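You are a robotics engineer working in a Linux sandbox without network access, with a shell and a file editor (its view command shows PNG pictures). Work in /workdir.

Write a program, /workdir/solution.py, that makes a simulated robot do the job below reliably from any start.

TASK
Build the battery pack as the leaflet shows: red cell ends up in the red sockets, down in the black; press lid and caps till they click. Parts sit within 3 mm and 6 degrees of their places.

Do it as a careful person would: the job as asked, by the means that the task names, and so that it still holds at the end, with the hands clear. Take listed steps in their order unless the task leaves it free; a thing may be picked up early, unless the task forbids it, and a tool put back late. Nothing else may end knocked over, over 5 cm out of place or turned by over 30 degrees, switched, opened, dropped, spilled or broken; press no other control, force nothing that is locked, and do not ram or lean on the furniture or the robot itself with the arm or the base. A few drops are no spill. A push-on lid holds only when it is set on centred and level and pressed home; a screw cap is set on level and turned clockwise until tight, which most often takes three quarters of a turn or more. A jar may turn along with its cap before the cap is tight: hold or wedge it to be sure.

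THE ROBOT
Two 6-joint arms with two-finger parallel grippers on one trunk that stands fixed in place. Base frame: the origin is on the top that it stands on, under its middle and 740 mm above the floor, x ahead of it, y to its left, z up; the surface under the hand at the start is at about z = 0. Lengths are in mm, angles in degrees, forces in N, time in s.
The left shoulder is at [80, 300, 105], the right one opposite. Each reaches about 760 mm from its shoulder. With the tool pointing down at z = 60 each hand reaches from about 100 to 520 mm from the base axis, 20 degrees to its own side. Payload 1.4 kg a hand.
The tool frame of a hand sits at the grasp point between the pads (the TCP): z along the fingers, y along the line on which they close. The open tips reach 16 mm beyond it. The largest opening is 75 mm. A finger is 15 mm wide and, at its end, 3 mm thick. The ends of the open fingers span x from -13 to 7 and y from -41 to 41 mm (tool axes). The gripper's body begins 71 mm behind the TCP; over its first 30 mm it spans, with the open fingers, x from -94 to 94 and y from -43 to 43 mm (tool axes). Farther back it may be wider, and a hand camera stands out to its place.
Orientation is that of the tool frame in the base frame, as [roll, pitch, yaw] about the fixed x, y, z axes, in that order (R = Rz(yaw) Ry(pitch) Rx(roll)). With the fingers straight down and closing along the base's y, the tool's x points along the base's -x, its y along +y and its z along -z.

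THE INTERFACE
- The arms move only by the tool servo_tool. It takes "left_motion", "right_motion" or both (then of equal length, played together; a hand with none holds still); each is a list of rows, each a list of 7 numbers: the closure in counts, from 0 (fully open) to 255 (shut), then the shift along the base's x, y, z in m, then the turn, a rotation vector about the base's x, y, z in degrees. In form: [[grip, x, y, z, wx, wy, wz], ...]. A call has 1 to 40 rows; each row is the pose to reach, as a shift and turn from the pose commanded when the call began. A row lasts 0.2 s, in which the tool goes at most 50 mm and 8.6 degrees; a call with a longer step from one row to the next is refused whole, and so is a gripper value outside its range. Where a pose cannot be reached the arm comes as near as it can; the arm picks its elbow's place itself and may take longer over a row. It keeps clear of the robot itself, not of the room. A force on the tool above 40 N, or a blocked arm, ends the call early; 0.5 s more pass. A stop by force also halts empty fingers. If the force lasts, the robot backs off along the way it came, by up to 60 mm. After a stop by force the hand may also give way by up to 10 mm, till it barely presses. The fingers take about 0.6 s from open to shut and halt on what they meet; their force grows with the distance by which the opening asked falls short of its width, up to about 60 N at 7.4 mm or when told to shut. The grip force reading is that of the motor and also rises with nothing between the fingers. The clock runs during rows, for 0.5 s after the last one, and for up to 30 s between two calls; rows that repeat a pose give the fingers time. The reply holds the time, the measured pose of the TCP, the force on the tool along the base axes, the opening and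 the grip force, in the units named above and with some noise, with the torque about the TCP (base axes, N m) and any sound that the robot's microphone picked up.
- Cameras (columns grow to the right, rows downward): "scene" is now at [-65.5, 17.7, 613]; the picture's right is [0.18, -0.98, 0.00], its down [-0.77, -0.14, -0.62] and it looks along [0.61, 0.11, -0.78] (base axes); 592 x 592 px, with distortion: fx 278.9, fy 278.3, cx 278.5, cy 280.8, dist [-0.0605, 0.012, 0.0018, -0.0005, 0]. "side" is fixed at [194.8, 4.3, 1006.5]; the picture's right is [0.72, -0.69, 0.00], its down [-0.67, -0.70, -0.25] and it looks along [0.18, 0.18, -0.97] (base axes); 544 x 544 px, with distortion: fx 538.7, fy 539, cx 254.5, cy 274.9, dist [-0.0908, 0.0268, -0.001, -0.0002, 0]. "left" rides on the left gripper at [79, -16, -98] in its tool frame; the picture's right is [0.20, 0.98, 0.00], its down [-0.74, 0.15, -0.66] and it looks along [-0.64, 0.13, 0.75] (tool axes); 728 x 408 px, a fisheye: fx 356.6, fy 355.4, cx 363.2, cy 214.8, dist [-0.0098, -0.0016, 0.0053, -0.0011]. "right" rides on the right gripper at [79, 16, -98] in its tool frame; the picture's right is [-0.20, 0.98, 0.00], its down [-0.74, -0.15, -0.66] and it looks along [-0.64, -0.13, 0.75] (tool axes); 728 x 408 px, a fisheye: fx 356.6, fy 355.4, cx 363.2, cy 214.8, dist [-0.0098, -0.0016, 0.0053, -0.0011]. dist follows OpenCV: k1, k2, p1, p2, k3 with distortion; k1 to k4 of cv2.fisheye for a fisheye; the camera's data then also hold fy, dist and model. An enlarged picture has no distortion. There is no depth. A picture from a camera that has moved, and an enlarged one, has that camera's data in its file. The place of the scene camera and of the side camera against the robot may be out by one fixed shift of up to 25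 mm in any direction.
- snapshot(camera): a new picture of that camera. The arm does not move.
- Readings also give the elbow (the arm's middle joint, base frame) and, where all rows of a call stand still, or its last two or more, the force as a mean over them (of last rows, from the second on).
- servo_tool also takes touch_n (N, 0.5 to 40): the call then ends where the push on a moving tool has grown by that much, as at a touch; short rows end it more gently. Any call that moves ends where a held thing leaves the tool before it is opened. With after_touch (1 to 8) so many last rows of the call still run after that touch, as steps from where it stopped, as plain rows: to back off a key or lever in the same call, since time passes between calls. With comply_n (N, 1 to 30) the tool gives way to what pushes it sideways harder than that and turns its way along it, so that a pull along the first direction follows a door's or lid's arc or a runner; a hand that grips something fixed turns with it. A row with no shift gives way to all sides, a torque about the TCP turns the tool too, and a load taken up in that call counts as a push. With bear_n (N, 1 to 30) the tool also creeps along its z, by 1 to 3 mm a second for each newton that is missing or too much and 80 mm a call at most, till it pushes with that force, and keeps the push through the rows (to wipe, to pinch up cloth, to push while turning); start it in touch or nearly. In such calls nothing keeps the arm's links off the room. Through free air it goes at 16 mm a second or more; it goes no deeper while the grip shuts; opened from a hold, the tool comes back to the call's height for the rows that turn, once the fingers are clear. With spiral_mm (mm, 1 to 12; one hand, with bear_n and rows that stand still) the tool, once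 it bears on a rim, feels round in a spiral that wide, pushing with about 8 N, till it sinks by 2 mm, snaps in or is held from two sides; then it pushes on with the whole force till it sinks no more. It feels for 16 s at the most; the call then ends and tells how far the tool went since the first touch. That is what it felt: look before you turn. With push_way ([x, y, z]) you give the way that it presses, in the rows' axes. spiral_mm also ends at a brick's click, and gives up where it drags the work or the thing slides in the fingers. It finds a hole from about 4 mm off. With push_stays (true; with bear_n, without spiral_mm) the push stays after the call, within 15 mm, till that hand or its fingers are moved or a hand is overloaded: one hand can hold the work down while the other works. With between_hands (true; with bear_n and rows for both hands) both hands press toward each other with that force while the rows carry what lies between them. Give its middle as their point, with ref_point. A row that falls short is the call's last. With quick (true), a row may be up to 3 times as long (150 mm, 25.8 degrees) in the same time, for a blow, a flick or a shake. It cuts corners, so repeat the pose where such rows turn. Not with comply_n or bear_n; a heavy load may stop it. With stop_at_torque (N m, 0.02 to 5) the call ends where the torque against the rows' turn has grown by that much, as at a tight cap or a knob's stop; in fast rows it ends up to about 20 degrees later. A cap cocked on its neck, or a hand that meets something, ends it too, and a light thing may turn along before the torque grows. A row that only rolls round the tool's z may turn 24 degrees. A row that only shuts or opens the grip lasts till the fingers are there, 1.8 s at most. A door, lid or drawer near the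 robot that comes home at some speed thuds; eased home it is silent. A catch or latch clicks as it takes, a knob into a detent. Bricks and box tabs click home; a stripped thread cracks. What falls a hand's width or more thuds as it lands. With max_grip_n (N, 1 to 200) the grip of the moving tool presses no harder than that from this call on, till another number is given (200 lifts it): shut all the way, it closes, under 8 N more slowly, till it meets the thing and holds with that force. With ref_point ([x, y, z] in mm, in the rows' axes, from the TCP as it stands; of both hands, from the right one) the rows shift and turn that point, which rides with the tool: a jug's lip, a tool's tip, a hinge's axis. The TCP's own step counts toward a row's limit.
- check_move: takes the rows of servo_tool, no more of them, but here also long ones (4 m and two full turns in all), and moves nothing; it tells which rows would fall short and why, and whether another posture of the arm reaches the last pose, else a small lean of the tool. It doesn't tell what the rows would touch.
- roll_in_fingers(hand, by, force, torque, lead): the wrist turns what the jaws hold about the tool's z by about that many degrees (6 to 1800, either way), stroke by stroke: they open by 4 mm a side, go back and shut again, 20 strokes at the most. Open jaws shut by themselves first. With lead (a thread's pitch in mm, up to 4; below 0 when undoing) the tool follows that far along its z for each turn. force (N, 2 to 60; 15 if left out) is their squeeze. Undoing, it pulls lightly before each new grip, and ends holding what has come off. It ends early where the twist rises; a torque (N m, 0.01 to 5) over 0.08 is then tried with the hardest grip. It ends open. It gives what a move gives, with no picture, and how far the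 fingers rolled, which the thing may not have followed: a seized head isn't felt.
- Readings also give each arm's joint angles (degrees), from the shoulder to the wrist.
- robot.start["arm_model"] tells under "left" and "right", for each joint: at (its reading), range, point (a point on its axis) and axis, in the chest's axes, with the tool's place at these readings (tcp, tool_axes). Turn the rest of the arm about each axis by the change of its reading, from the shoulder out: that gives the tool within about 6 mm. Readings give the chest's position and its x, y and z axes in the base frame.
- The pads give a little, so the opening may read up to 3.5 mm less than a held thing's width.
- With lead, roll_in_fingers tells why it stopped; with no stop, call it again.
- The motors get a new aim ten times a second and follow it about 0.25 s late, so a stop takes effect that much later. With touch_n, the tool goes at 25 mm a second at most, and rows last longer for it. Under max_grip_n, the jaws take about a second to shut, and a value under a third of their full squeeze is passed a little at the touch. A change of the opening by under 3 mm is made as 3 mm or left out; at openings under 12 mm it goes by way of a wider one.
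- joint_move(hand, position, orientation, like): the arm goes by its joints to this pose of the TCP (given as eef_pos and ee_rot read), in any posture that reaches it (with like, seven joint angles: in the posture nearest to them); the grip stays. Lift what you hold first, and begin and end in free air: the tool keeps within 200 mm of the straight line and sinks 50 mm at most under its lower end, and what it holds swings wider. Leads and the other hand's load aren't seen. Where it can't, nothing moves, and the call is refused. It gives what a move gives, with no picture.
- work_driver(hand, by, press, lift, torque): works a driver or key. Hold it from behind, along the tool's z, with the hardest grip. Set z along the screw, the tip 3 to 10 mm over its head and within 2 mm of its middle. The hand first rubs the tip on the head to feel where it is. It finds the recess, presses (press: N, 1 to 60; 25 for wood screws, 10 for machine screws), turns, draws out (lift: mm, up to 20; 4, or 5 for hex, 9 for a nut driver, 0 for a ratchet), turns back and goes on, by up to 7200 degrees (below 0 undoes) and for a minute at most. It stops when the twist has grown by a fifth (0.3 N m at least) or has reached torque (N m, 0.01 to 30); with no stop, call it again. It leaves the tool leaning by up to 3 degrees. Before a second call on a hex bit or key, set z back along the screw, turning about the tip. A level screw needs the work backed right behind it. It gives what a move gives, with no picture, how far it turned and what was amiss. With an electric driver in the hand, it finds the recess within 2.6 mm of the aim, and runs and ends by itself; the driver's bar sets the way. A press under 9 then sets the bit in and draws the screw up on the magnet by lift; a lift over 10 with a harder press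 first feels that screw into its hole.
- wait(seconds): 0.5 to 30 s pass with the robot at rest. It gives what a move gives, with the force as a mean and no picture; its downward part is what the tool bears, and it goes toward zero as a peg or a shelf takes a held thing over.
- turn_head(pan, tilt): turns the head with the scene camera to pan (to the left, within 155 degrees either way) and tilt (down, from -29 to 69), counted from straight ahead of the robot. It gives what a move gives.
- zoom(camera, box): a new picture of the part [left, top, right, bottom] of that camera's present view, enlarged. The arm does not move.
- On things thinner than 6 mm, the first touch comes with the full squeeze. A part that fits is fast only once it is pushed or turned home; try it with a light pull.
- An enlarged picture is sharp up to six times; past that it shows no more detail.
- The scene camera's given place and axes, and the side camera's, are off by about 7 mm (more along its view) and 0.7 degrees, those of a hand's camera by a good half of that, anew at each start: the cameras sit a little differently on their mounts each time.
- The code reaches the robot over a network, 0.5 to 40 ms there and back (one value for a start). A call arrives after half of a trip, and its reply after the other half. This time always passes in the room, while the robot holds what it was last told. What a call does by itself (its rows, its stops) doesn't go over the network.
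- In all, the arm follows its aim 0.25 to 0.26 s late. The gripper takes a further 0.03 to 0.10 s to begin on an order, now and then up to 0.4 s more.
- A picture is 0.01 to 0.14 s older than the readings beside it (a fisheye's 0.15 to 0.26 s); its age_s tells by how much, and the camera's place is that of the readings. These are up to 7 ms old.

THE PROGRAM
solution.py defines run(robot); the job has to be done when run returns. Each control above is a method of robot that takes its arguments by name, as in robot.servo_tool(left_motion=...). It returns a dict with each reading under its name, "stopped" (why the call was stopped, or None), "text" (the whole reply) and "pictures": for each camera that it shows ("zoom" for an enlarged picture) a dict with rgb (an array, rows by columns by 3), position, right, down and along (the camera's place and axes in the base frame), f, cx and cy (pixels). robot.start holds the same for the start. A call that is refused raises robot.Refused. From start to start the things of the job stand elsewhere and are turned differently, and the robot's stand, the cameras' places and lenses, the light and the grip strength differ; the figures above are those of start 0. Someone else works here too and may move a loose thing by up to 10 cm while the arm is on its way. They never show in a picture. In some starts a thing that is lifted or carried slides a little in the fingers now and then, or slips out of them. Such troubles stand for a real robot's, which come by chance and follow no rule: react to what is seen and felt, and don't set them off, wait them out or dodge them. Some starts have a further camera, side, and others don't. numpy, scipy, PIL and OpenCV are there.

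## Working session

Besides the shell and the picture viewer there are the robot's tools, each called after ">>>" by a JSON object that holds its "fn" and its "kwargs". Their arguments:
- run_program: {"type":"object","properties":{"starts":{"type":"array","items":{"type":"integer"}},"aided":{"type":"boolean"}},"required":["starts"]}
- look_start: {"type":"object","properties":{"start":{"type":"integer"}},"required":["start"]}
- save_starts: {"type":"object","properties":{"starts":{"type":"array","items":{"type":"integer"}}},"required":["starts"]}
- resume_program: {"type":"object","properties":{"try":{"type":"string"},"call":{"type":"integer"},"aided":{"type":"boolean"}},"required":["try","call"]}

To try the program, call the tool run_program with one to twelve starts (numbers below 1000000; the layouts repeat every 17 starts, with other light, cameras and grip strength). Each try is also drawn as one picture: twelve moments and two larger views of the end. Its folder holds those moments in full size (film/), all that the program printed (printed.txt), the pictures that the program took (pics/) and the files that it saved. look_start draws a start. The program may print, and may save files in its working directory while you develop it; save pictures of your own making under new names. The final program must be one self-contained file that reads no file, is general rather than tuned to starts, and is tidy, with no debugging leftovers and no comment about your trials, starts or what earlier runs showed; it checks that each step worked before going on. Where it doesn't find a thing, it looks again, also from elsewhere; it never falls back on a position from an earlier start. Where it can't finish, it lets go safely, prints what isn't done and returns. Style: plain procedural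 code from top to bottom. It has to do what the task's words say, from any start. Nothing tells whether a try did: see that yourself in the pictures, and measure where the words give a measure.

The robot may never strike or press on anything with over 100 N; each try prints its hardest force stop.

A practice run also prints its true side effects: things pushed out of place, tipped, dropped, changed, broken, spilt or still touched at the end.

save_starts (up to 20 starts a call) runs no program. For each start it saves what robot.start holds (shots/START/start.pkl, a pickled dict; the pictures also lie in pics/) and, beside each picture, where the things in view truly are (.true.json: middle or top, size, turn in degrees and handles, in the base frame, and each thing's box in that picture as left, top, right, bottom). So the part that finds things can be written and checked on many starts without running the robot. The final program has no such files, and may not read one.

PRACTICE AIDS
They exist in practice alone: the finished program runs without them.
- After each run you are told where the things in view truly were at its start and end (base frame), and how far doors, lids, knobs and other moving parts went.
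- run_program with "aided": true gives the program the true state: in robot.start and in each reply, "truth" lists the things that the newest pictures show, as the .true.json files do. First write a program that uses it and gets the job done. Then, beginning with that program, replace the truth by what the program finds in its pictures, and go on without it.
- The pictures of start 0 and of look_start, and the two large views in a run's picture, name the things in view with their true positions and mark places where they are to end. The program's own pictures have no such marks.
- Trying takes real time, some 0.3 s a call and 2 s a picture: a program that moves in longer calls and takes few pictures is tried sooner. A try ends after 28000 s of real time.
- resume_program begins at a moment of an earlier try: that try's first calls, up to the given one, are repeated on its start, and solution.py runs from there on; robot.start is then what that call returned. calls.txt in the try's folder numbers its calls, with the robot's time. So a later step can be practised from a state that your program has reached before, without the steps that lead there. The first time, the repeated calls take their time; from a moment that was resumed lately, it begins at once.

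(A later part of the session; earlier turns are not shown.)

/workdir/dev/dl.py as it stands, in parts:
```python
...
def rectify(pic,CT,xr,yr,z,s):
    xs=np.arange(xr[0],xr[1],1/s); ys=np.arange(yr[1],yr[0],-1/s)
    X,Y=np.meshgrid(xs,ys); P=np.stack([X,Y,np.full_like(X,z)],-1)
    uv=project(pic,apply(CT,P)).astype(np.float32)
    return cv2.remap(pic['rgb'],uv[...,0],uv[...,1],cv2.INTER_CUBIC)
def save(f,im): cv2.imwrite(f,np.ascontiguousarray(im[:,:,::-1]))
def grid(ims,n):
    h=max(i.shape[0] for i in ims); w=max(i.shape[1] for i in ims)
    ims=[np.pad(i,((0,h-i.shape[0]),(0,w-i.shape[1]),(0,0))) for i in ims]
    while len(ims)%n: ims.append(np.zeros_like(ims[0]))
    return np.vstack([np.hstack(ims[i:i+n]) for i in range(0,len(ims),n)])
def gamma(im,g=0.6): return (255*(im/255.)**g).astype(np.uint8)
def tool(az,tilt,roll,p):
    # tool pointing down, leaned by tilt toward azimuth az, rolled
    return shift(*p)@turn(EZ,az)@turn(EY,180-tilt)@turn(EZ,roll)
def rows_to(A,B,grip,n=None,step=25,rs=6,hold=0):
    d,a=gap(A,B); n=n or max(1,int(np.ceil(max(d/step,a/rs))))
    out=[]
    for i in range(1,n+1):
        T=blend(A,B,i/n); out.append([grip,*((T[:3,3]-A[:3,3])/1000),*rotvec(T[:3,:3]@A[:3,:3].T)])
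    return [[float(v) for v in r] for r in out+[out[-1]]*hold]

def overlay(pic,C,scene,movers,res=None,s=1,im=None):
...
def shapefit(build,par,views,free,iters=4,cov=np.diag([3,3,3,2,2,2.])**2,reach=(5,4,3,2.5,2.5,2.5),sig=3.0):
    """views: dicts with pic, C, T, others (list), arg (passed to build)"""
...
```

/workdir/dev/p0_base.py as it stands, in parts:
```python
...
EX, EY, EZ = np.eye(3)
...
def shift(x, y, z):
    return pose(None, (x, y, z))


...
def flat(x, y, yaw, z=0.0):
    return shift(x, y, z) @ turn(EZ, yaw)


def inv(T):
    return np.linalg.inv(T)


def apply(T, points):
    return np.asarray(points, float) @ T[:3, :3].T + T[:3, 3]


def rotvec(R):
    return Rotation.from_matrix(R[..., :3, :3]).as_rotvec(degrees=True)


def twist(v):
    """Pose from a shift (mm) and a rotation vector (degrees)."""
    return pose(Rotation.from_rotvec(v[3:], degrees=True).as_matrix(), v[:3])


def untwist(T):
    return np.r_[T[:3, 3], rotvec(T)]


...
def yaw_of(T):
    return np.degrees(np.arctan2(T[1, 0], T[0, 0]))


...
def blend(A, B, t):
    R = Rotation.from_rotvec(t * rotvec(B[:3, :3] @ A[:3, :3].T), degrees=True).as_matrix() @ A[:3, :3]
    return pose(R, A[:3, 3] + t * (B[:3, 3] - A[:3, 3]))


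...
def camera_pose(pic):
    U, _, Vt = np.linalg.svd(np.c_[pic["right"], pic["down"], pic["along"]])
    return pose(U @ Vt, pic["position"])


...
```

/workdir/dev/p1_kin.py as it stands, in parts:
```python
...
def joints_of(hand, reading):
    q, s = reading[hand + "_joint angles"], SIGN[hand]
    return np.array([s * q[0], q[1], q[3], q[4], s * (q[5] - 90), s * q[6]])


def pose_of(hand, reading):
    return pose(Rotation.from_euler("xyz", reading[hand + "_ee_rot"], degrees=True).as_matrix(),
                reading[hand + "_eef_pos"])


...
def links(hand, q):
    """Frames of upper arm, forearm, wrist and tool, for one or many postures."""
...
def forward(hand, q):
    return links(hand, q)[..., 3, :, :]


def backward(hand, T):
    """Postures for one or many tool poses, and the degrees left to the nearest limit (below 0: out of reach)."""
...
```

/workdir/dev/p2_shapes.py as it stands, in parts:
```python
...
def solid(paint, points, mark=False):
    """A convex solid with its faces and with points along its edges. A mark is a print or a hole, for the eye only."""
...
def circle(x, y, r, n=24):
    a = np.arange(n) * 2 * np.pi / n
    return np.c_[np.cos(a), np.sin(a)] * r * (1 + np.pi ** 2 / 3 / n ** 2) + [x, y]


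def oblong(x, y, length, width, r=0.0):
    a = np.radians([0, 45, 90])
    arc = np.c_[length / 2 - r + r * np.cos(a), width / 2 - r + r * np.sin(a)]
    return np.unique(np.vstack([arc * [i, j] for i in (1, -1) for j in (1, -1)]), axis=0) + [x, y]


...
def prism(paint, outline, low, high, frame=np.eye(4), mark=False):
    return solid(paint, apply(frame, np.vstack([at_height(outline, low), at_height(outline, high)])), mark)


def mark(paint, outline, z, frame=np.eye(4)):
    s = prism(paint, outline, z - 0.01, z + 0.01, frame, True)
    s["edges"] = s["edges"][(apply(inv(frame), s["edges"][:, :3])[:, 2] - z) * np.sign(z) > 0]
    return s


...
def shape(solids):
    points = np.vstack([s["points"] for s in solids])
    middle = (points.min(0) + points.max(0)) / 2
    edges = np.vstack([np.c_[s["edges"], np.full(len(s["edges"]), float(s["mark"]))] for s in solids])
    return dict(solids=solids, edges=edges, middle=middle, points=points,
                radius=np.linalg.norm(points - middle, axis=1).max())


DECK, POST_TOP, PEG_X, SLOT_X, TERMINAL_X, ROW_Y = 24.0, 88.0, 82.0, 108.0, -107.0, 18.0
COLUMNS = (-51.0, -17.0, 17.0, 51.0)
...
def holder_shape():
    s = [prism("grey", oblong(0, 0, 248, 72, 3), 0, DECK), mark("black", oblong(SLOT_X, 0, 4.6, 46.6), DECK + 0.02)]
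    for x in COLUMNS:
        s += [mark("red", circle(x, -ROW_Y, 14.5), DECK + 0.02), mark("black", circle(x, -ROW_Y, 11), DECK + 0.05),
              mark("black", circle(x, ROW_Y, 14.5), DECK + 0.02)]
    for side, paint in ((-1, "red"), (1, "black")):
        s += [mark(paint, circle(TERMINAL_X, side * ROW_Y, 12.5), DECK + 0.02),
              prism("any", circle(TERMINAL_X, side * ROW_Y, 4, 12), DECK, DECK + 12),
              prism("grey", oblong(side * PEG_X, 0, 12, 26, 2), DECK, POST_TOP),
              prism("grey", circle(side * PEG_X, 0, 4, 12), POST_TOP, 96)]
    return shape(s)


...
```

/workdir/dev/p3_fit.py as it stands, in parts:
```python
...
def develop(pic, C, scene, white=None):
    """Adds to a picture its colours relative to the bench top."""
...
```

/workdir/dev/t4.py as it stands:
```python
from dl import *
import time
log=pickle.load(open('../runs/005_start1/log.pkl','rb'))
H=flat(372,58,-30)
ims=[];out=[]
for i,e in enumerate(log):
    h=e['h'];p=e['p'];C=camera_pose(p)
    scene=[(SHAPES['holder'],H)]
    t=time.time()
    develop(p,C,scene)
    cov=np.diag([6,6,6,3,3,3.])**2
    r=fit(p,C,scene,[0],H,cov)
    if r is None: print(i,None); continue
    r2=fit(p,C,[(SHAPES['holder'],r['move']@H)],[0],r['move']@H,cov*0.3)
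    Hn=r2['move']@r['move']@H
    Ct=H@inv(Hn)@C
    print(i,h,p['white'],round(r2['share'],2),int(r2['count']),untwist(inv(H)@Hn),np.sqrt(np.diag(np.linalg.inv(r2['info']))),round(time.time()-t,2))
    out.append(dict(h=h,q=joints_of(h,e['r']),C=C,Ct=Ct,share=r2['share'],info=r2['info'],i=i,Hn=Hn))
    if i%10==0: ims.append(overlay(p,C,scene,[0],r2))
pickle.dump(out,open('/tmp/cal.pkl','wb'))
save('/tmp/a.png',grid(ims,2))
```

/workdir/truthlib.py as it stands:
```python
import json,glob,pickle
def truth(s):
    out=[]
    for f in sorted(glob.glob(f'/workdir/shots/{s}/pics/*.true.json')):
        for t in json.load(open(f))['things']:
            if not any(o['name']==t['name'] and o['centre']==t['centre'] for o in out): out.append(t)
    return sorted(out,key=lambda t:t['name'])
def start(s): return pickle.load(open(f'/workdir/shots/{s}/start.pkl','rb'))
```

View /tmp/a.png

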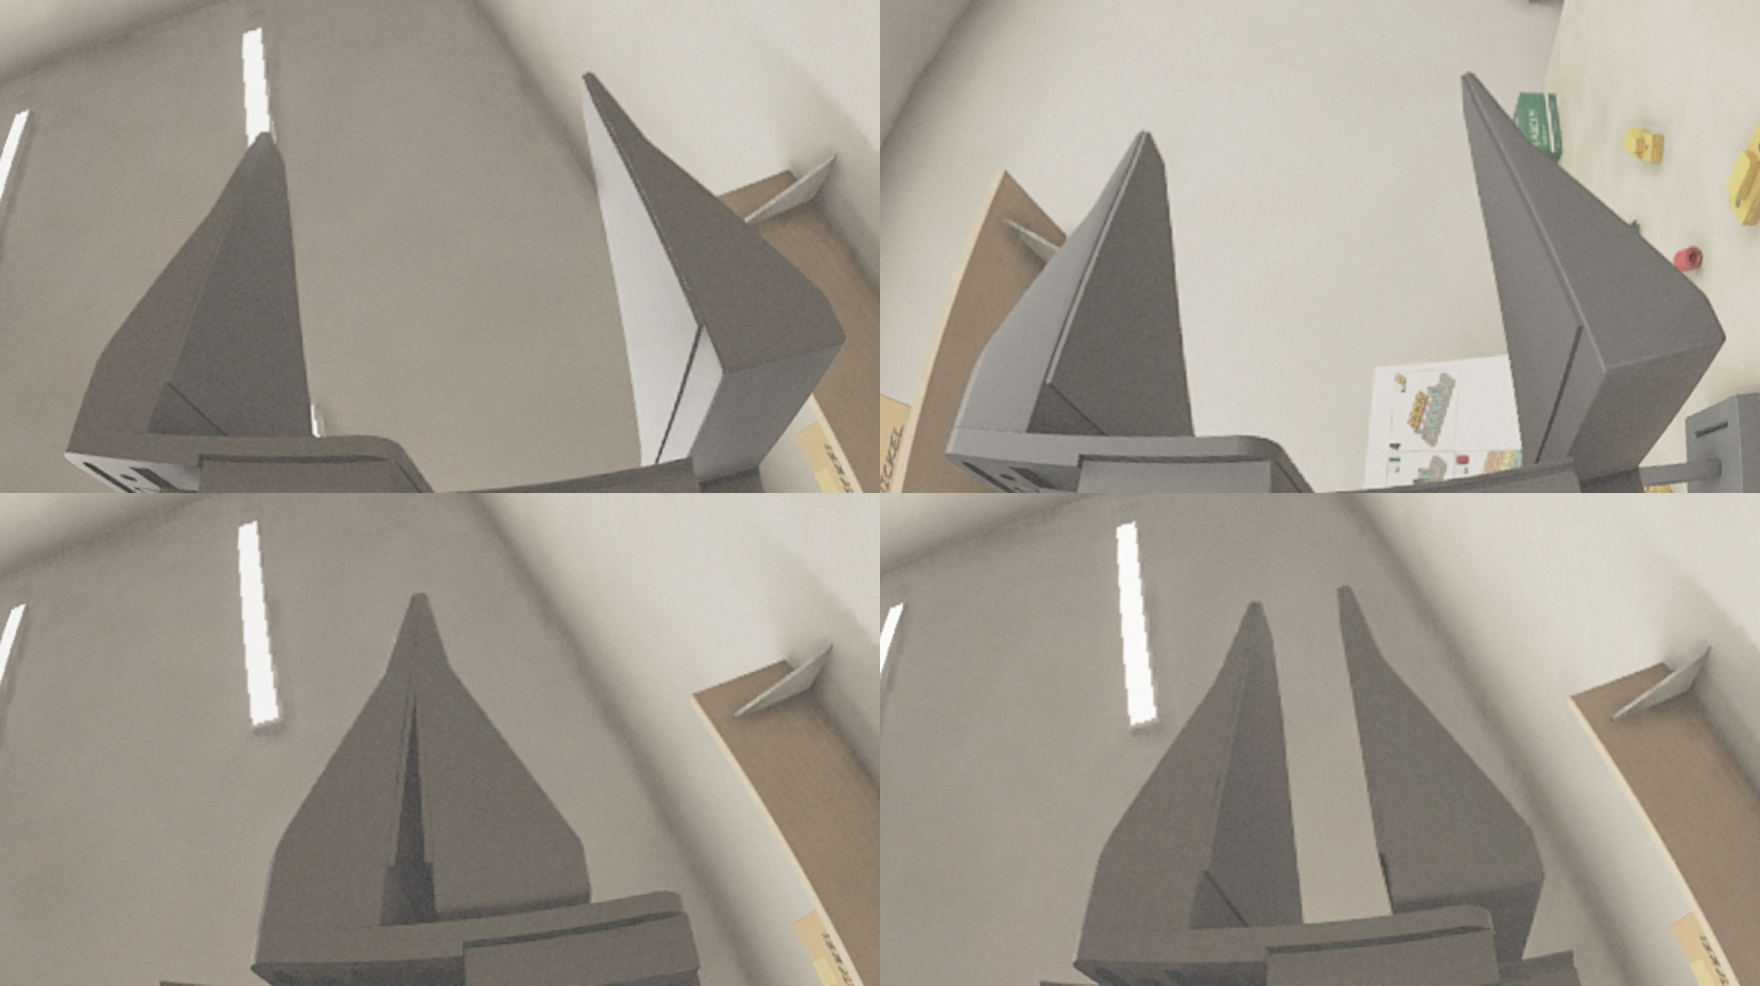

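```bash
cd /workdir/dev; cat > t6.py <<'E'
from dl import *
def build(p,w):
    s=[]
    for side in (-1,1):
        def ring(z,xa,yi,yo,xb): return [[x,side*(w/2+y),z] for x in (xa,xb) for y in (yi,yo)]
        inner=lambda z:p['y0']+p['toe']*(p['zt']-z)/60
        xb=lambda z:p['xb']+p['xs']*(p['zt']-z)/60
        xa=lambda z:p['xa']-p['sl']*(p['zt']-z)/50
        a=ring(p['zt'],p['xa'],p['y0'],p['t0'],p['xb']); b=ring(p['zk'],xa(p['zk']),inner(p['zk']),p['tk'],xb(p['zk']))
        c=ring(p['zb'],xa(p['zb']),inner(p['zb']),p['tb'],xb(p['zb'])); d=ring(-71,-95,inner(-71),p['tb'],xb(-71))
        s+=[solid('grip',a+b),solid('grip',b+c),solid('grip',c+d)]
    s.append(prism('any',oblong(-44,0,104,2*max(w/2+27,45)),-95,-64))
    return shape(s)
par=dict(zt=16,xa=-8,xb=7,xs=0,sl=45,y0=0,toe=3,t0=3,zk=-14,tk=7.2,zb=-56,tb=27)
views=[]
def add(p,T,w):
    C=camera_pose(p); develop(p,C,[(build(par,w),T)]); views.append(dict(pic=p,C=C,T=T,arg=w,cov=np.diag([3,3,3,.45,.45,.45])**2))
for s in range(17):
    d=start(s)
    for h in HANDS: add(d['pictures'][h],pose_of(h,d),75)
for run,h in (('006','left'),('007','right')):
    for e in pickle.load(open(glob.glob(f'../runs/{run}*/log.pkl')[0],'rb')):
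        if e['r'][h+'_grip_width']<70: add(e['hand'],pose_of(h,e['r']),round(e['r'][h+'_grip_width'],1))
par=shapefit(build,par,views,list(par),6)
D=np.array([untwist(inv(v['T0'])@v['T']) for v in views]); print(D[:34:2].mean(0),D[:34:2].std(0),D[1:34:2].mean(0),D[1:34:2].std(0)); print(D[34:],[v['arg'] for v in views[34:]])
save('/tmp/a.png',grid([overlay(v['pic'],v['C'],[(build(par,v['arg']),v['T'])],[0],s=1.5)[150:,100:950] for v in (views[0],views[3],views[-1],views[-3])],2))
E
python3 t6.py
```

```text
0 37 share 0.58 rms 0.943
1 39 share 0.685 rms 0.605
2 39 share 0.71 rms 0.431
3 39 share 0.714 rms 0.368
4 40 share 0.708 rms 0.369
5 40 share 0.707 rms 0.369
{'zt': '15.25±0.28', 'xa': '-6.48±0.29', 'xb': '5.92±0.24', 'xs': '-0.03±0.19', 'sl': '45.47±0.39', 'y0': '-0.28±0.09', 'toe': '3.21±0.09', 't0': '2.99±0.10', 'zk': '-10.45±0.25', 'tk': '7.44±0.10', 'zb': '-54.83±0.19', 'tb': '25.72±0.16'}
[-0.86 -1.37  1.03  0.04 -0.12 -0.03] [3.07 2.57 3.28 0.23 0.3  0.24] [-0.11 -1.75 -0.39  0.14  0.03  0.29] [3.05 3.12 3.53 0.31 0.3  0.19]
[[ 3.58 -0.56  4.12  1.15 -1.05  0.11]
 [ 3.06 -1.73 -2.79 -0.55 -1.08  1.65]
 [ 3.96 -3.34 -2.79  0.2  -1.28  0.6 ]
 [-4.05 -4.04  7.94  0.85  0.26  0.92]
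 [ 4.56 -0.71 -3.28  0.15  0.27 -0.29]
 [ 4.28 -2.04 -3.5   0.51 -0.06  0.08]
 [ 3.24 -2.69 -1.44  0.55 -0.03  0.23]] [0.0, 0.0, 18.9, 0.0, 0.0, 17.8, 17.8]
```

View /tmp/a.png

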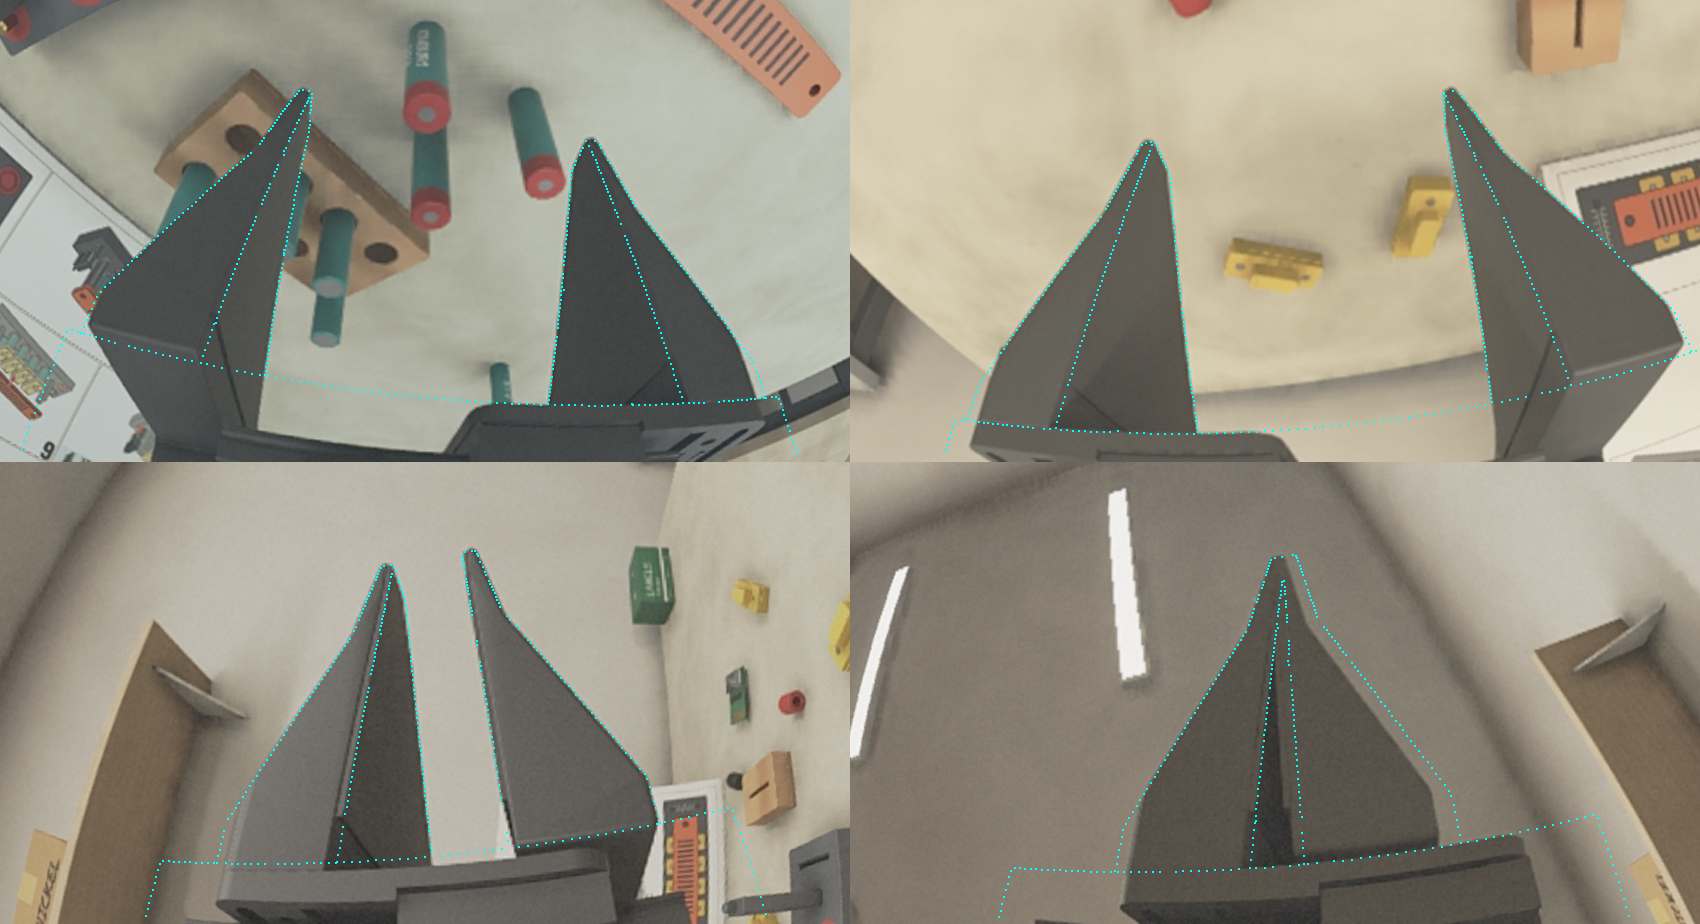

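```bash
cd /workdir/dev; sed -i 's/if e\[.r.\]\[h+._grip_width.\]<70/if 5<e["r"][h+"_grip_width"]<70/; s/^par=dict(zt.*/par=dict(zt=16,xa=-6,xb=6.5,xs=0,sl=45.5,y0=-0.2,toe=3.2,t0=3,zk=-10,tk=7.4,zb=-54,tb=25.7)/; s/list(par),6)/[k for k in par if k not in ("zt","xb","xs")],4)/' t6.py; python3 t6.py
python3 - <<'E'
s=open('/workdir/dev/p2_shapes.py').read()
s=s.replace('24.0, 88.0, 82.0','25.0, 85.6, 82.0').replace('oblong(0, 0, 248, 72, 3), 0, DECK), mark("black", oblong(SLOT_X, 0, 4.6, 46.6)','oblong(0, 0, 247.8, 71.8, 3), 3, DECK), mark("black", oblong(SLOT_X, 0, 5, 47.5)').replace('circle(x, -ROW_Y, 11)','circle(x, -ROW_Y, 10.75)').replace('DECK + 12)','DECK + 9.6)').replace('POST_TOP, 96)','POST_TOP, 93.9)')
open('/workdir/dev/p2_shapes.py','w').write(s)
E
python3 t4.py >/dev/null
cat > t7.py <<'E'
from dl import *
from scipy.optimize import least_squares
cal=pickle.load(open('/tmp/cal.pkl','rb')); log=pickle.load(open('../runs/005_start1/log.pkl','rb'))
H=flat(372,58,-30)
def torques(h,q):
    F=links(h,q); P=F[:,:3,3]; T=F[3]
    pts=[(P[0]+P[1])/2,(P[1]+P[2])/2,P[2],apply(T,[-44,0,-130])]; m=[1.2,1.0,0.4,0.9]
    W=apply(T,-TCP_AT)
    ax=[EZ,F[0,:3,1],F[0,:3,1],F[0,:3,1],F[2,:3,0],T[:3,2]]; at=[FOOT[h],P[0],P[1],P[2],W,W]
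    first=[0,0,1,3,3,3]
    return np.array([sum(np.cross(pts[k]-at[j],-EZ*9.81*m[k])@ax[j] for k in range(first[j],4))/1000 for j in range(6)])
for h in HANDS:
  D=[c for c in cal if c['h']==h and c['share']>0.6]
  M0=inv(forward(h,D[0]['q']))@D[0]['C']
  Ms=np.array([untwist(inv(M0)@inv(forward(h,c['q']))@c['C']) for c in D]); print(h,len(D),'mount scatter',Ms.std(0))
  for c in D:
      c['tau']=torques(h,c['q']); i=c['i']; prev=joints_of(h,log[i-1]['r']) if i%30 else c['q']
      Tp=blend(log[i-1]['cmd'] if i%30 else log[i]['cmd'],log[i]['cmd'],0.85)
      c['dir']=np.tanh((backward(h,log[i]['cmd'])[0]-backward(h,Tp)[0])/0.5)
  for name,use in [('mount',[0]),('mount+off',[0,1]),('+sag',[0,1,2]),('+sag+base',[0,1,2,3]),('+sag+lash',[0,1,2,4]),('+sag+gain',[0,1,2,5]),('+sag+link',[0,1,2,6])]:
    sig=[np.array([3,3,3,.4,.4,.4]),np.full(6,3.),np.full(6,1.),np.array([3,3,3,.5,.5,.5]),np.full(6,1.),np.full(6,2.),np.full(6,3.)]
    def res(x,raw=False):
        X=np.zeros((7,6)); X[use]=x[:-3].reshape(-1,6); Hh=H@flat(*x[-3:]); out=[]
        for c in D:
            q=c['q']+X[1]+X[2]*c['tau']+X[4]*c['dir']+X[5]*c['q']/57
            T=forward(h,q); F=links(h,q)
            T[:3,3]+=X[6,0]*F[0,:3,2]+X[6,1]*F[1,:3,2]+X[6,2]*F[2,:3,2]+X[6,3]*F[1,:3,1]
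            Cp=shift(*FOOT[h])@twist(X[3])@shift(*-FOOT[h])@T@twist(X[0])@inv(forward(h,c['q']))@c['C']
            d=untwist(inv(Hh)@Cp@inv(c['C'])@c['Hn'])
            out.append(d if raw else np.linalg.cholesky(np.linalg.inv(np.linalg.inv(c['info'])+np.diag([.2,.2,.2,.05,.05,.05])**2)).T@d)
        if raw: return np.array(out)
        return np.r_[np.concatenate(out),x[:-3]/np.concatenate([sig[k] for k in use]),x[-3:]/0.3]
    r=least_squares(res,np.zeros(6*len(use)+3),max_nfev=6)
    print(name,round(2*r.cost/len(D)/6,2),res(r.x,True).std(0),'|',*[v for v in r.x[:-3].reshape(-1,6)] if len(use)>2 else '')
E
python3 t7.py
```

```text
0 37 share 0.724 rms 0.672
1 37 share 0.75 rms 0.497
2 37 share 0.753 rms 0.391
3 37 share 0.752 rms 0.347
{'xa': '-6.23±0.15', 'sl': '44.64±0.22', 'y0': '0.09±0.03', 'toe': '2.90±0.04', 't0': '3.17±0.06', 'zk': '-10.38±0.17', 'tk': '7.67±0.07', 'zb': '-53.76±0.09', 'tb': '25.40±0.06'}
[-1.83 -1.27  1.37  0.05 -0.29 -0.  ] [3.09 2.57 3.3  0.22 0.3  0.22] [-1.09 -1.86 -0.06  0.16 -0.15  0.28] [3.05 3.12 3.56 0.31 0.31 0.19]
[[ 2.19 -3.05 -1.64  0.93 -0.95  1.06]
 [ 3.08 -2.18 -3.12  0.49 -0.31 -0.1 ]
 [ 3.16 -2.39 -3.23  0.38 -0.43 -0.05]] [18.9, 17.8, 17.8]
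left 30 mount scatter [0.24 0.18 0.21 0.08 0.04 0.05]
mount 18.96 [0.84 0.95 1.15 0.69 0.53 0.18] |
mount+off 2.34 [0.31 0.68 0.24 0.1  0.08 0.13] |
+sag 2.3 [0.27 0.68 0.22 0.1  0.08 0.13] | [ 3.37  2.09 -3.75 -0.06 -0.24 -0.08] [ 0.87  0.07  0.55  1.04  0.92 -2.78] [ 0.    0.01 -0.08  0.4   0.36  0.  ]
+sag+base 1.9 [0.2  0.62 0.24 0.09 0.11 0.13] | [ 3.11  2.27 -3.18 -0.02 -0.25 -0.08] [ 0.49 -0.66  0.32  1.4   1.19 -2.76] [-0.    0.08  0.04  0.39  1.44  0.  ] [ 5.14  0.31 -1.93  0.07 -0.54  0.01]
+sag+lash 0.73 [0.21 0.36 0.19 0.09 0.08 0.07] | [ 3.22  1.87 -3.52 -0.02 -0.24 -0.07] [ 0.88  0.28  0.35  1.07  0.89 -2.52] [ 0.   -0.   -0.08  0.53  0.95 -0.  ] [-0.13 -0.02  0.   -0.   -0.05 -0.03]
+sag+gain 1.85 [0.19 0.63 0.22 0.09 0.08 0.11] | [ 3.    2.03 -3.11 -0.05 -0.26 -0.07] [ 0.3   0.14  0.    0.88  0.92 -2.65] [-0.    0.02 -0.05  0.66 -0.13  0.  ] [-0.88 -0.08  0.08  0.2  -0.66  0.01]
+sag+link 2.27 [0.27 0.68 0.22 0.09 0.08 0.14] | [ 3.42  2.18 -3.06 -0.03 -0.24 -0.08] [ 1.    0.09  0.83  0.97  0.89 -2.76] [ 0.    0.01 -0.13  0.42  0.74 -0.  ] [ 0.15  0.04 -0.93 -1.11  0.    0.  ]
right 30 mount scatter [0.19 0.24 0.28 0.08 0.06 0.07]
mount 18.08 [1.55 0.87 1.32 0.39 0.25 0.22] |
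mount+off 5.93 [1.01 0.3  0.43 0.1  0.16 0.19] |
+sag 4.7 [0.99 0.35 0.36 0.13 0.12 0.19] | [ 0.72 -0.59  2.92  0.15 -0.6   0.05] [ 0.28 -1.16  5.61 -2.37 -0.65  2.31] [ 0.    0.03 -0.79  0.76  2.7   0.  ]
+sag+base 3.19 [0.91 0.26 0.33 0.1  0.13 0.13] | [ 0.68 -0.73  1.93  0.13 -0.43  0.05] [-0.05  0.01  0.31 -1.78 -1.17  2.26] [-0.   -0.02 -0.    0.03  1.29 -0.  ] [-5.   -4.53 -0.23 -0.72 -0.23 -0.  ]
+sag+lash 3.77 [0.9  0.3  0.35 0.14 0.11 0.16] | [ 0.6  -0.59  2.68  0.14 -0.57  0.05] [ 0.29 -1.37  5.77 -2.44 -0.65  2.22] [-0.    0.06 -0.82  0.79  1.71 -0.  ] [-0.09 -0.05 -0.03 -0.01 -0.1  -0.  ]
+sag+gain 3.73 [0.93 0.32 0.44 0.16 0.12 0.18] | [ 1.01 -0.55  2.16  0.24 -0.54  0.05] [-0.5  -1.41  6.54 -2.67 -0.65  2.39] [ 0.    0.02 -0.48  0.37  1.48 -0.  ] [ 0.85 -0.6  -0.97 -0.32  0.11 -0.11]
+sag+link 4.27 [1.02 0.28 0.37 0.1  0.12 0.17] | [ 0.4  -0.49 -0.28  0.18 -0.5   0.05] [ 0.02  0.46  2.89 -2.41 -0.68  2.17] [ 0.   -0.04 -0.39 -0.    0.93  0.  ] [-2.06 -3.27 -1.19  2.16 -0.   -0.  ]
```

```bash
cd /workdir/dev; python3 - <<'E'
s=open('t7.py').read()
s=s.replace("  for name,use in [","""  for c in D:
      i=c['i']; b=np.zeros(6); prev=None
      for k in range(max(i//30*30+1,i-2),i+1):
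          for t in np.linspace(0,1,30):
              qq=backward(h,blend(log[k-1]['cmd'],log[k]['cmd'],t))[0]
              if prev is not None: b=np.clip(b+(qq-prev)/0.15,-1,1)
              prev=qq
      c['dir']=b
      F=links(h,c['q']); T=F[3]; W=apply(T,-TCP_AT); P=F[:,:3,3]
      ax=[EZ,F[0,:3,1],F[0,:3,1],F[0,:3,1],F[2,:3,0],T[:3,2]]; at=[FOOT[h],P[0],P[1],P[2],W,W]
      r=log[i]['r']; c['ext']=np.array([(np.cross(T[:3,3]-at[j],r[h+'_mean force'])/1000+r[h+'_ft_torque'])@ax[j] for j in range(6)])
  for name,use in [('base+lash',[0,1,2,3,4]),('base+ext',[0,1,2,3,5]),('lash+ext',[0,1,2,4,5]),('base+lash+ext',[0,1,2,3,4,5])]:#""").replace("X[5]*c['q']/57","X[5]*c['ext']")
s+="    if name=='base+lash+ext': print(np.c_[res(r.x,True),[c['dir'][0] for c in D],[c['ext'][0] for c in D],[c['q'][5] for c in D]][:12])\n"
open('t7.py','w').write(s)
E
python3 t7.py
```

```text
left 30 mount scatter [0.24 0.18 0.21 0.08 0.04 0.05]
base+lash 0.46 [0.15 0.27 0.19 0.09 0.08 0.06] | [ 3.1   2.07 -3.6  -0.03 -0.26 -0.07] [ 0.59  0.1   0.07  1.33  1.07 -2.59] [0.   0.04 0.   0.42 1.45 0.  ] [ 2.94  0.81 -1.63 -0.05 -0.48  0.02] [-0.11 -0.01  0.   -0.   -0.05 -0.03]
base+ext 0.87 [0.16 0.39 0.2  0.11 0.11 0.09] | [ 2.98  2.1  -3.42 -0.02 -0.23 -0.08] [ 0.56 -0.45  0.83  1.23  1.12 -2.63] [-0.    0.05 -0.09  0.53  1.2  -0.  ] [ 3.87  0.4  -1.43  0.09 -0.4   0.02] [ 0.38  0.04 -0.04  0.04  0.84 -0.18]
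lash+ext 0.55 [0.18 0.31 0.18 0.09 0.08 0.06] | [ 3.19  1.97 -3.68 -0.03 -0.25 -0.07] [ 0.86  0.23  0.78  1.03  0.87 -2.59] [ 0.   -0.   -0.16  0.54  1.08 -0.  ] [-0.1  -0.01  0.01 -0.   -0.04 -0.03] [ 0.1   0.01  0.01  0.01  0.06 -0.16]
base+lash+ext 0.44 [0.14 0.27 0.18 0.09 0.09 0.05] | [ 3.06  2.07 -3.63 -0.02 -0.25 -0.07] [ 0.59  0.05  0.3   1.29  1.04 -2.58] [ 0.    0.04 -0.03  0.44  1.41  0.  ] [ 2.96  0.66 -1.6  -0.06 -0.45  0.02] [-0.09 -0.02  0.01 -0.   -0.04 -0.03] [ 0.08 -0.    0.01  0.    0.16 -0.1 ]
[[  0.     0.09   0.17   0.11  -0.03   0.04   0.     0.09 -27.6 ]
 [ -0.07   0.5    0.07   0.06   0.03   0.06  -1.     0.07 -31.1 ]
 [ -0.    -0.17   0.     0.02  -0.05  -0.02   1.    -0.2  -54.  ]
 [ -0.    -0.3    0.02   0.07  -0.05  -0.    -1.     0.06  24.2 ]
 [ -0.39   0.48   0.2    0.1    0.29  -0.07   1.    -0.    20.1 ]
 [  0.2   -0.02   0.18  -0.01   0.01  -0.     0.58  -0.11 -55.7 ]
 [ -0.26   0.11   0.09  -0.14   0.07   0.04   1.     0.02  -0.7 ]
 [ -0.12   0.1    0.21   0.06   0.06   0.06   1.    -0.12 -17.2 ]
 [  0.03  -0.    -0.3    0.1    0.03   0.01  -1.     0.29  28.3 ]
 [ -0.11   0.4    0.12  -0.05  -0.04   0.04   1.     0.08 -26.8 ]
 [ -0.01  -0.47  -0.13  -0.12   0.05  -0.03  -1.    -0.01  38.  ]
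 [  0.23   0.16  -0.12  -0.    -0.07   0.04  -1.     0.21 105.8 ]]
right 30 mount scatter [0.19 0.24 0.28 0.08 0.06 0.07]
base+lash 1.66 [0.69 0.18 0.25 0.11 0.1  0.08] | [ 0.6  -0.77  2.23  0.13 -0.41  0.05] [-0.07  0.46  0.53 -2.03 -1.17  2.2 ] [-0.   -0.02 -0.08  0.27  0.55  0.  ] [-6.17 -5.42  1.36 -0.61 -0.33 -0.  ] [-0.09 -0.03  0.    0.01 -0.07 -0.03]
base+ext 2.08 [0.71 0.22 0.29 0.11 0.14 0.11] | [ 0.74 -0.69  1.9   0.15 -0.4   0.05] [-0.06  0.03  0.98 -1.99 -1.13  2.21] [ 0.   -0.01 -0.12  0.08  0.35  0.  ] [-5.42 -4.64  0.52 -0.67 -0.17 -0.  ] [ 0.11  0.05 -0.05  0.03  2.24 -0.06]
lash+ext 3.05 [0.8  0.28 0.38 0.15 0.11 0.15] | [ 0.65 -0.56  2.82  0.16 -0.57  0.05] [ 0.28 -1.48  5.75 -2.44 -0.67  2.25] [-0.    0.07 -0.81  0.83  1.4   0.  ] [-0.06 -0.03 -0.01  0.01 -0.08 -0.  ] [ 0.16  0.08 -0.06  0.03  1.   -0.1 ]
base+lash+ext 1.42 [0.63 0.18 0.26 0.11 0.1  0.08] | [ 0.64 -0.74  2.01  0.14 -0.41  0.05] [-0.05  0.33  0.64 -2.07 -1.14  2.22] [-0.   -0.01 -0.09  0.19  0.24 -0.  ] [-6.01 -5.43  1.36 -0.6  -0.28 -0.  ] [-0.07 -0.02  0.    0.02 -0.07 -0.04] [ 0.14  0.07 -0.05  0.03  0.75 -0.02]
[[  0.76  -0.07  -0.21  -0.24   0.07  -0.04   0.    -0.09 -33.1 ]
 [ -1.48   0.23  -0.28  -0.16  -0.03   0.21  -1.     0.08 -53.8 ]
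 [ -0.73   0.23   0.16   0.21  -0.02   0.08   1.    -0.01 109.6 ]
 [  0.54  -0.34  -0.22  -0.05   0.03  -0.1   -1.     0.16  59.6 ]
 [ -0.21   0.08   0.02   0.13  -0.01   0.01   1.    -0.14  76.7 ]
 [ -0.88   0.19   0.46   0.11   0.22   0.09  -1.    -0.33  64.8 ]
 [  0.78   0.06  -0.44   0.03   0.04  -0.06   1.    -0.04  94.  ]
 [  0.59   0.07  -0.23  -0.04  -0.19  -0.07  -1.     0.19  43.1 ]
 [  1.22   0.02  -0.2    0.04  -0.05  -0.2    1.    -0.    53.9 ]
 [ -0.39   0.18  -0.19  -0.11   0.04  -0.01   1.     0.06 -46.2 ]
 [  0.47   0.04  -0.23   0.03   0.01  -0.01  -1.    -0.36 -42.8 ]
 [ -0.07  -0.18   0.39   0.12   0.15  -0.04  -1.     0.05  72.2 ]]
```

```bash
cd /workdir/dev; cat > ../solution.py <<'E'
import sys; sys.path.insert(0,'/workdir/dev')
from dl import *
def run(robot):
    h='right'; f=open('log.txt','w')
    cmd=pose_of(h,robot.start); last=[robot.start]
    def rep(tag,r):
        T=pose_of(h,r); L=pose_of(h,last[0]); last[0]=r
        extra={k:v for k,v in r.items() if k not in robot.start and 'mean' not in k and 'allow' not in k}
        print(tag,'t',r['clock'],'d',T[:3,3]-L[:3,3],'rot',rotvec(T@inv(L)),'z',T[2,3],'F',r.get(h+'_mean force',r[h+'_ft_force']),r['stopped'],extra,file=f)
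    def step(d,n=1,hold=0,g=255,**kw):
        rows=[[g,*(np.array(d)*min(i,n)/n/1000),0,0,0] for i in range(1,n+1+hold)]
        r=robot.servo_tool(right_motion=[[float(x) for x in row] for row in rows],**kw); rep(f'{d} {n} {hold} {kw}',r); return r
    T=tool(0,20,0,[430,-250,60])
    rep('go',robot.servo_tool(right_motion=rows_to(cmd,T,255,hold=2)))
    for d in ([0,0,0],[1,0,0],[1,0,0],[-1,0,0],[-1,0,0],[0,1,0],[0,1,0],[0,-1,0],[0,-1,0],[0,0,1],[0,0,-1],[0,0,-1],[0.5,0,0],[0,0.5,0]): step(d,1,2)
    rep('wait',robot.wait(seconds=2))
    step([0,0,-20],5,0); step([0,0,0],1,2)
    step([0,0,-40],10,0,touch_n=6); step([0,0,0],1,2)
    for i in range(4): step([0,0,-2],1,2)
    rep('wait',robot.wait(seconds=3))
    step([0,0,20],3,2)
    step([0,0,0],1,15,bear_n=10); step([0,0,0],1,2); step([0,0,0],1,10,bear_n=25); step([0,0,0],1,2)
    step([0,0,20],3,2)
    step([0,0,0],1,15,bear_n=10,push_way=[0,0,-1]); step([0,0,20],3,2)
    step([0,0,0],1,5,bear_n=12,push_way=[0,0,-1],spiral_mm=3);  step([0,0,20],3,2)
    step([0,0,-50],20,2);  step([0,0,0],1,2)
E
```

```text
(no output)
```

>>> {"fn": "run_program", "kwargs": {"starts": [1]}}

```text
start 1: the program ran to its end; ended at 76 s after 37 calls; force stops 1, the hardest at 43 N; side effects: none; picture: runs/008_start1/film.png
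truly, at the start (base frame, mm): cell holder middle [372.0, 58.0, 48.0], turned -30.0 degrees; pack cell middle [216.0, 44.0, 33.0], turned -14.0 degrees; pack cell middle [524.0, 312.0, 33.0], turned 179.0 degrees; pack cell middle [253.0, 267.0, 33.0], turned 33.0 degrees; pack cell middle [202.0, 235.0, 33.0], turned 160.0 degrees; pack cell middle [398.0, 324.0, 38.0], turned -90.0 degrees; pack cell middle [358.0, 288.0, 38.0], turned -90.0 degrees; pack cell middle [358.0, 252.0, 38.0], turned -90.0 degrees; pack cell middle [398.0, 216.0, 38.0], turned -90.0 degrees; contact bridge middle [320.0, -130.0, 12.0], turned 83.0 degrees; contact bridge middle [569.0, -258.0, 12.0], turned 72.0 degrees; contact bridge middle [180.0, -180.0, 12.0], turned 143.0 degrees; contact bridge middle [586.0, -357.0, 12.0], turned 148.0 degrees; balancer board middle [287.0, -381.0, 7.0], turned 10.0 degrees; pack lid middle [113.0, 54.0, 5.0], turned -97.0 degrees; red terminal cap middle [391.0, -340.0, 9.0], turned 97.0 degrees
truly, at the end (base frame, mm): cell holder middle [372.0, 58.0, 48.0], turned -30.0 degrees; pack cell middle [216.0, 44.0, 33.0], turned -14.0 degrees; pack cell middle [524.0, 312.0, 33.0], turned 179.0 degrees; pack cell middle [253.0, 267.0, 33.0], turned 33.0 degrees; pack cell middle [202.0, 235.0, 33.0], turned 160.0 degrees; pack cell middle [398.0, 324.0, 38.0], turned -90.0 degrees; pack cell middle [358.0, 288.0, 38.0], turned -90.0 degrees; pack cell middle [358.0, 252.0, 38.0], turned -90.0 degrees; pack cell middle [398.0, 216.0, 38.0], turned -90.0 degrees; contact bridge middle [320.0, -130.0, 12.0], turned 83.0 degrees; contact bridge middle [569.0, -258.0, 12.0], turned 72.0 degrees; contact bridge middle [180.0, -180.0, 12.0],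 turned 143.0 degrees; contact bridge middle [586.0, -357.0, 12.0], turned 148.0 degrees; balancer board middle [287.0, -381.0, 7.0], turned 10.0 degrees; pack lid middle [113.0, 54.0, 5.0], turned -97.0 degrees; red terminal cap middle [391.0, -340.0, 9.0], turned 97.0 degrees
```

```bash
cd /workdir; cat runs/008*/log.txt | cut -c1-420
```

```text
go t 1.8 d [ 31.9  48.9 -70.6] rot [ -0.12 -20.     0.08] z 60.2 F [5.59, 0.81, 0.33] None {}
[0, 0, 0] 1 2 {} t 2.9 d [ 0.   0.  -0.1] rot [-0.  0. -0.] z 60.1 F [3.39, 0.61, 0.5] None {}
[1, 0, 0] 1 2 {} t 4.0 d [ 1.1 -0.6  0.1] rot [-0.   0.  -0.1] z 60.2 F [-3.22, -0.32, -0.81] None {}
[1, 0, 0] 1 2 {} t 5.1 d [1.3 0.4 0.1] rot [-0.  -0.1 -0. ] z 60.3 F [-4.03, -0.5, -0.65] None {}
[-1, 0, 0] 1 2 {} t 6.2 d [-0.3 -0.4 -0.1] rot [-0.  0.  0.] z 60.2 F [2.39, 0.62, 0.53] None {}
[-1, 0, 0] 1 2 {} t 7.3 d [-1.2 -0.3 -0.2] rot [0.  0.1 0. ] z 60.0 F [3.65, 1.05, 0.61] None {}
[0, 1, 0] 1 2 {} t 8.4 d [ 0.   1.5 -0.1] rot [-0.  -0.1  0.1] z 59.9 F [-2.11, -0.71, -1.32] None {}
[0, 1, 0] 1 2 {} t 9.6 d [-0.2  0.7  0. ] rot [-0.   0.   0.1] z 59.9 F [1.71, -0.2, 0.2] None {}
[0, -1, 0] 1 2 {} t 10.7 d [-0.1 -0.4 -0.1] rot [-0.  -0.  -0.1] z 59.8 F [3.1, 0.46, 1.04] None {}
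[0, -1, 0] 1 2 {} t 11.8 d [ 0.3 -1.1  0.4] rot [-0.  -0.  -0.1] z 60.2 F [0.24, 0.35, 0.06] None {}
[0, 0, 1] 1 2 {} t 12.9 d [-0.1 -0.2  0.3] rot [-0.   0.  -0.1] z 60.5 F [0.58, 0.39, -1.24] None {}
[0, 0, -1] 1 2 {} t 14.0 d [-0.1 -0.2 -0.2] rot [-0. -0. -0.] z 60.3 F [2.61, 1.07, 0.81] None {}
[0, 0, -1] 1 2 {} t 15.2 d [-0.3  0.8 -1.1] rot [-0.  -0.   0.1] z 59.2 F [1.59, 0.51, 1.29] None {}
[0.5, 0, 0] 1 2 {} t 16.3 d [ 0.3 -0.4  0.1] rot [-0.   0.  -0.1] z 59.3 F [-3.01, -0.43, -0.32] None {}
[0, 0.5, 0] 1 2 {} t 17.4 d [0.1 0.  0. ] rot [-0. -0. -0.] z 59.3 F [-2.2, -0.27, -0.4] None {}
wait t 19.9 d [0. 0. 0.] rot [-0. -0. -0.] z 59.3 F [-2.01, -0.03, -0.3] None {}
[0, 0, -20] 5 0 {} t 21.4 d [  0.9   0.  -19.7] rot [-0.  -0.   0.1] z 39.6 F [2.4, 1.0, 1.3] None {}
[0, 0, 0] 1 2 {} t 22.5 d [-0.1  0.  -0.1] rot [-0.  0.  0.] z 39.5 F [-0.17, 0.05, 1.11] None {}
[0, 0, -40] 10 0 {'touch_n': 6} t 24.7 d [ -0.5  -0.2 -24.6] rot [-0.  -0.1 -0.1] z 14.9 F [2.2, 0.3, 2.4] stopped in row 8 (right hand): the force on the tool changed by as much as was asked; the commanded pose now lies on the row's line, as far along as the tool got {'stopped in row 8 (right hand)': "the force on the tool changed by as much as was asked; the commanded pose now lies on the row's line, as far along a
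[0, 0, 0] 1 2 {} t 25.8 d [ 0.3 -0.3  0.1] rot [0.  0.1 0. ] z 15.0 F [-2.32, 0.18, 0.66] None {}
[0, 0, -2] 1 2 {} t 26.9 d [-0.2  0.3 -0.3] rot [-0. -0. -0.] z 14.7 F [3.56, 1.02, 6.61] None {}
[0, 0, -2] 1 2 {} t 28.1 d [ 0.1  0.5 -0.9] rot [0.  0.1 0.1] z 13.8 F [-1.35, -0.04, 10.2] None {}
[0, 0, -2] 1 2 {} t 29.2 d [-0.1 -0.4 -0.3] rot [-0.  -0.1 -0. ] z 13.5 F [0.75, 0.24, 13.77] None {}
[0, 0, -2] 1 2 {} t 30.3 d [-0.4  0.1 -0.6] rot [-0.  -0.1  0. ] z 12.9 F [-1.54, 0.06, 18.42] None {}
wait t 33.8 d [0. 0. 0.] rot [ 0. -0. -0.] z 12.9 F [-2.2, 0.12, 18.01] None {}
[0, 0, 20] 3 2 {} t 35.3 d [ 1.1  0.  12.1] rot [ 0.   0.1 -0.1] z 25.0 F [-0.35, 0.12, -2.49] None {}
[0, 0, 0] 1 15 {'bear_n': 10} t 39.0 d [  4.1  -0.1 -11.6] rot [ 0.   0.1 -0. ] z 13.4 F [-4.02, 0.11, 9.79] None {}
[0, 0, 0] 1 2 {} t 40.1 d [0. 0. 0.] rot [-0. -0. -0.] z 13.4 F [-4.0, -0.08, 12.66] None {}
[0, 0, 0] 1 10 {'bear_n': 25} t 42.9 d [-0.4  0.4 -1.8] rot [0.  0.6 0. ] z 11.6 F [-6.87, -0.79, 24.39] None {}
[0, 0, 0] 1 2 {} t 44.0 d [0. 0. 0.] rot [-0.  0. -0.] z 11.6 F [-5.79, -0.42, 25.37] None {}
[0, 0, 20] 3 2 {} t 45.5 d [4.8 0.1 9.2] rot [ 0.09 -0.6   0.03] z 20.8 F [-1.45, 0.42, -2.13] None {}
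[0, 0, 0] 1 15 {'bear_n': 10, 'push_way': [0, 0, -1]} t 49.2 d [-0.1  0.2 -7.1] rot [-0.  -0.2  0. ] z 13.7 F [-3.36, -0.19, 10.71] None {}
[0, 0, 20] 3 2 {} t 50.7 d [ 0.6  0.5 13.3] rot [0.  0.1 0.1] z 27.0 F [0.17, -0.14, -2.25] None {}
[0, 0, 0] 1 5 {'bear_n': 12, 'push_way': [0, 0, -1], 'spiral_mm': 3} t 68.6 d [ -0.5   1.2 -13.4] rot [-0.66 -0.3  -0.54] z 13.6 F [-2.26, -0.2, 10.0] None {'the right tool went since the first touch': [0.3, 0.2, 0.0]}
[0, 0, 20] 3 2 {} t 70.2 d [ 0.9  0.8 13.4] rot [0.29 0.6  0.3 ] z 27.0 F [0.25, -0.19, -2.0] None {}
[0, 0, -50] 20 2 {} t 74.6 d [ -0.7  -0.2 -13. ] rot [-0. -1.  0.] z 14.0 F [0.8, -0.1, 5.0] stopped in row 16 (right hand): the force on the tool passed its limit at 43 N (the readings are from after the stop); the commanded pose is now the measured one {'stops so far': '1, the hardest at 43 N', 'stopped in row 16 (right hand)': 'the force on the tool passed its limit at 43 N (the readings are from after the stop); 
[0, 0, 0] 1 2 {} t 75.7 d [ 0.1 -0.3  0.4] rot [ 0.09 -0.   -0.06] z 14.4 F [-3.44, -0.31, 0.87] None {'stops so far': '1, the hardest at 43 N'}
```

```bash
cd /workdir/dev; cat >> dl.py <<'E'
def bench(s):
    cs=[t for t in truth(s%17) if t['name']=='pack cell' and t['tilt']==180]
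    c=np.mean([t['centre'] for t in cs],0); return flat(c[0],c[1],cs[0]['yaw']+90)
E
python3 -c "
from dl import *
ims=[]
for s in range(17):
    B=bench(s); print(s,'robot in bench',apply(inv(B),[0,0,0])[:2],round(yaw_of(inv(B))),apply(inv(B),[FOOT['left'],FOOT['right']])[:,:2].ravel())
for s,c in ((1,'side'),(1,'scene'),(9,'side'),(4,'side')):
    p=start(s)['pictures'][c]; B=bench(s)
    im=gamma(rectify(p,inv(camera_pose(p))@B,(-550,550),(-950,550),0,0.6)).copy()
    for x in range(-500,550,100): cv2.line(im,(int((x+550)*.6),0),(int((x+550)*.6),900),(255,255,0) if x else (255,0,0))
    for y in range(-900,550,100): cv2.line(im,(0,int((550-y)*.6)),(660,int((550-y)*.6)),(255,255,0) if y else (255,0,0))
    ims.append(im)
save('/tmp/a.png',grid(ims[:3],3))
"
```

```text
0 robot in bench [-248.41 -539.24] 41 [-399.94 -273.46   -6.31 -726.29]
1 robot in bench [-378. -270.] 0 [-318.   30. -318. -570.]
2 robot in bench [-231.37 -754.71] 47 [-409.85 -506.23   28.96 -915.43]
3 robot in bench [ 164.36 -679.96] 75 [-109.88 -544.36  469.67 -699.65]
4 robot in bench [-398.94 -418.59] -6 [-307.91 -126.51 -370.63 -723.22]
5 robot in bench [-128.16 -720.01] 45 [-297.87 -465.45  126.4  -889.72]
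6 robot in bench [-119.04  132.63] -94 [ 176.05   51.85 -422.49   93.7 ]
7 robot in bench [ 109.64 -652.18] 67 [-143.07 -479.73  409.23 -714.17]
8 robot in bench [-146.23 -638.63] 42 [-302.38 -375.54   99.1  -821.43]
9 robot in bench [-264.82  113.56] -25 [ -83.66  360.09 -337.23 -183.69]
10 robot in bench [-378. -270.] 0 [-318.   30. -318. -570.]
11 robot in bench [-136.44  153.83] -35 [  84.78  365.16 -259.37 -126.33]
12 robot in bench [-36.83 170.44] -113 [ 215.88   -2.01 -336.43  232.43]
13 robot in bench [-184.7   207.14] -49 [  81.08  358.67 -371.75  -34.96]
14 robot in bench [-380.25 -615.24] 32 [-488.35 -329.03 -170.39 -837.86]
15 robot in bench [ -38.89 -703.89] 51 [-234.27 -468.47  232.01 -846.06]
16 robot in bench [ -74.45 -699.15] 49 [-261.5  -457.05  191.33 -850.69]
```

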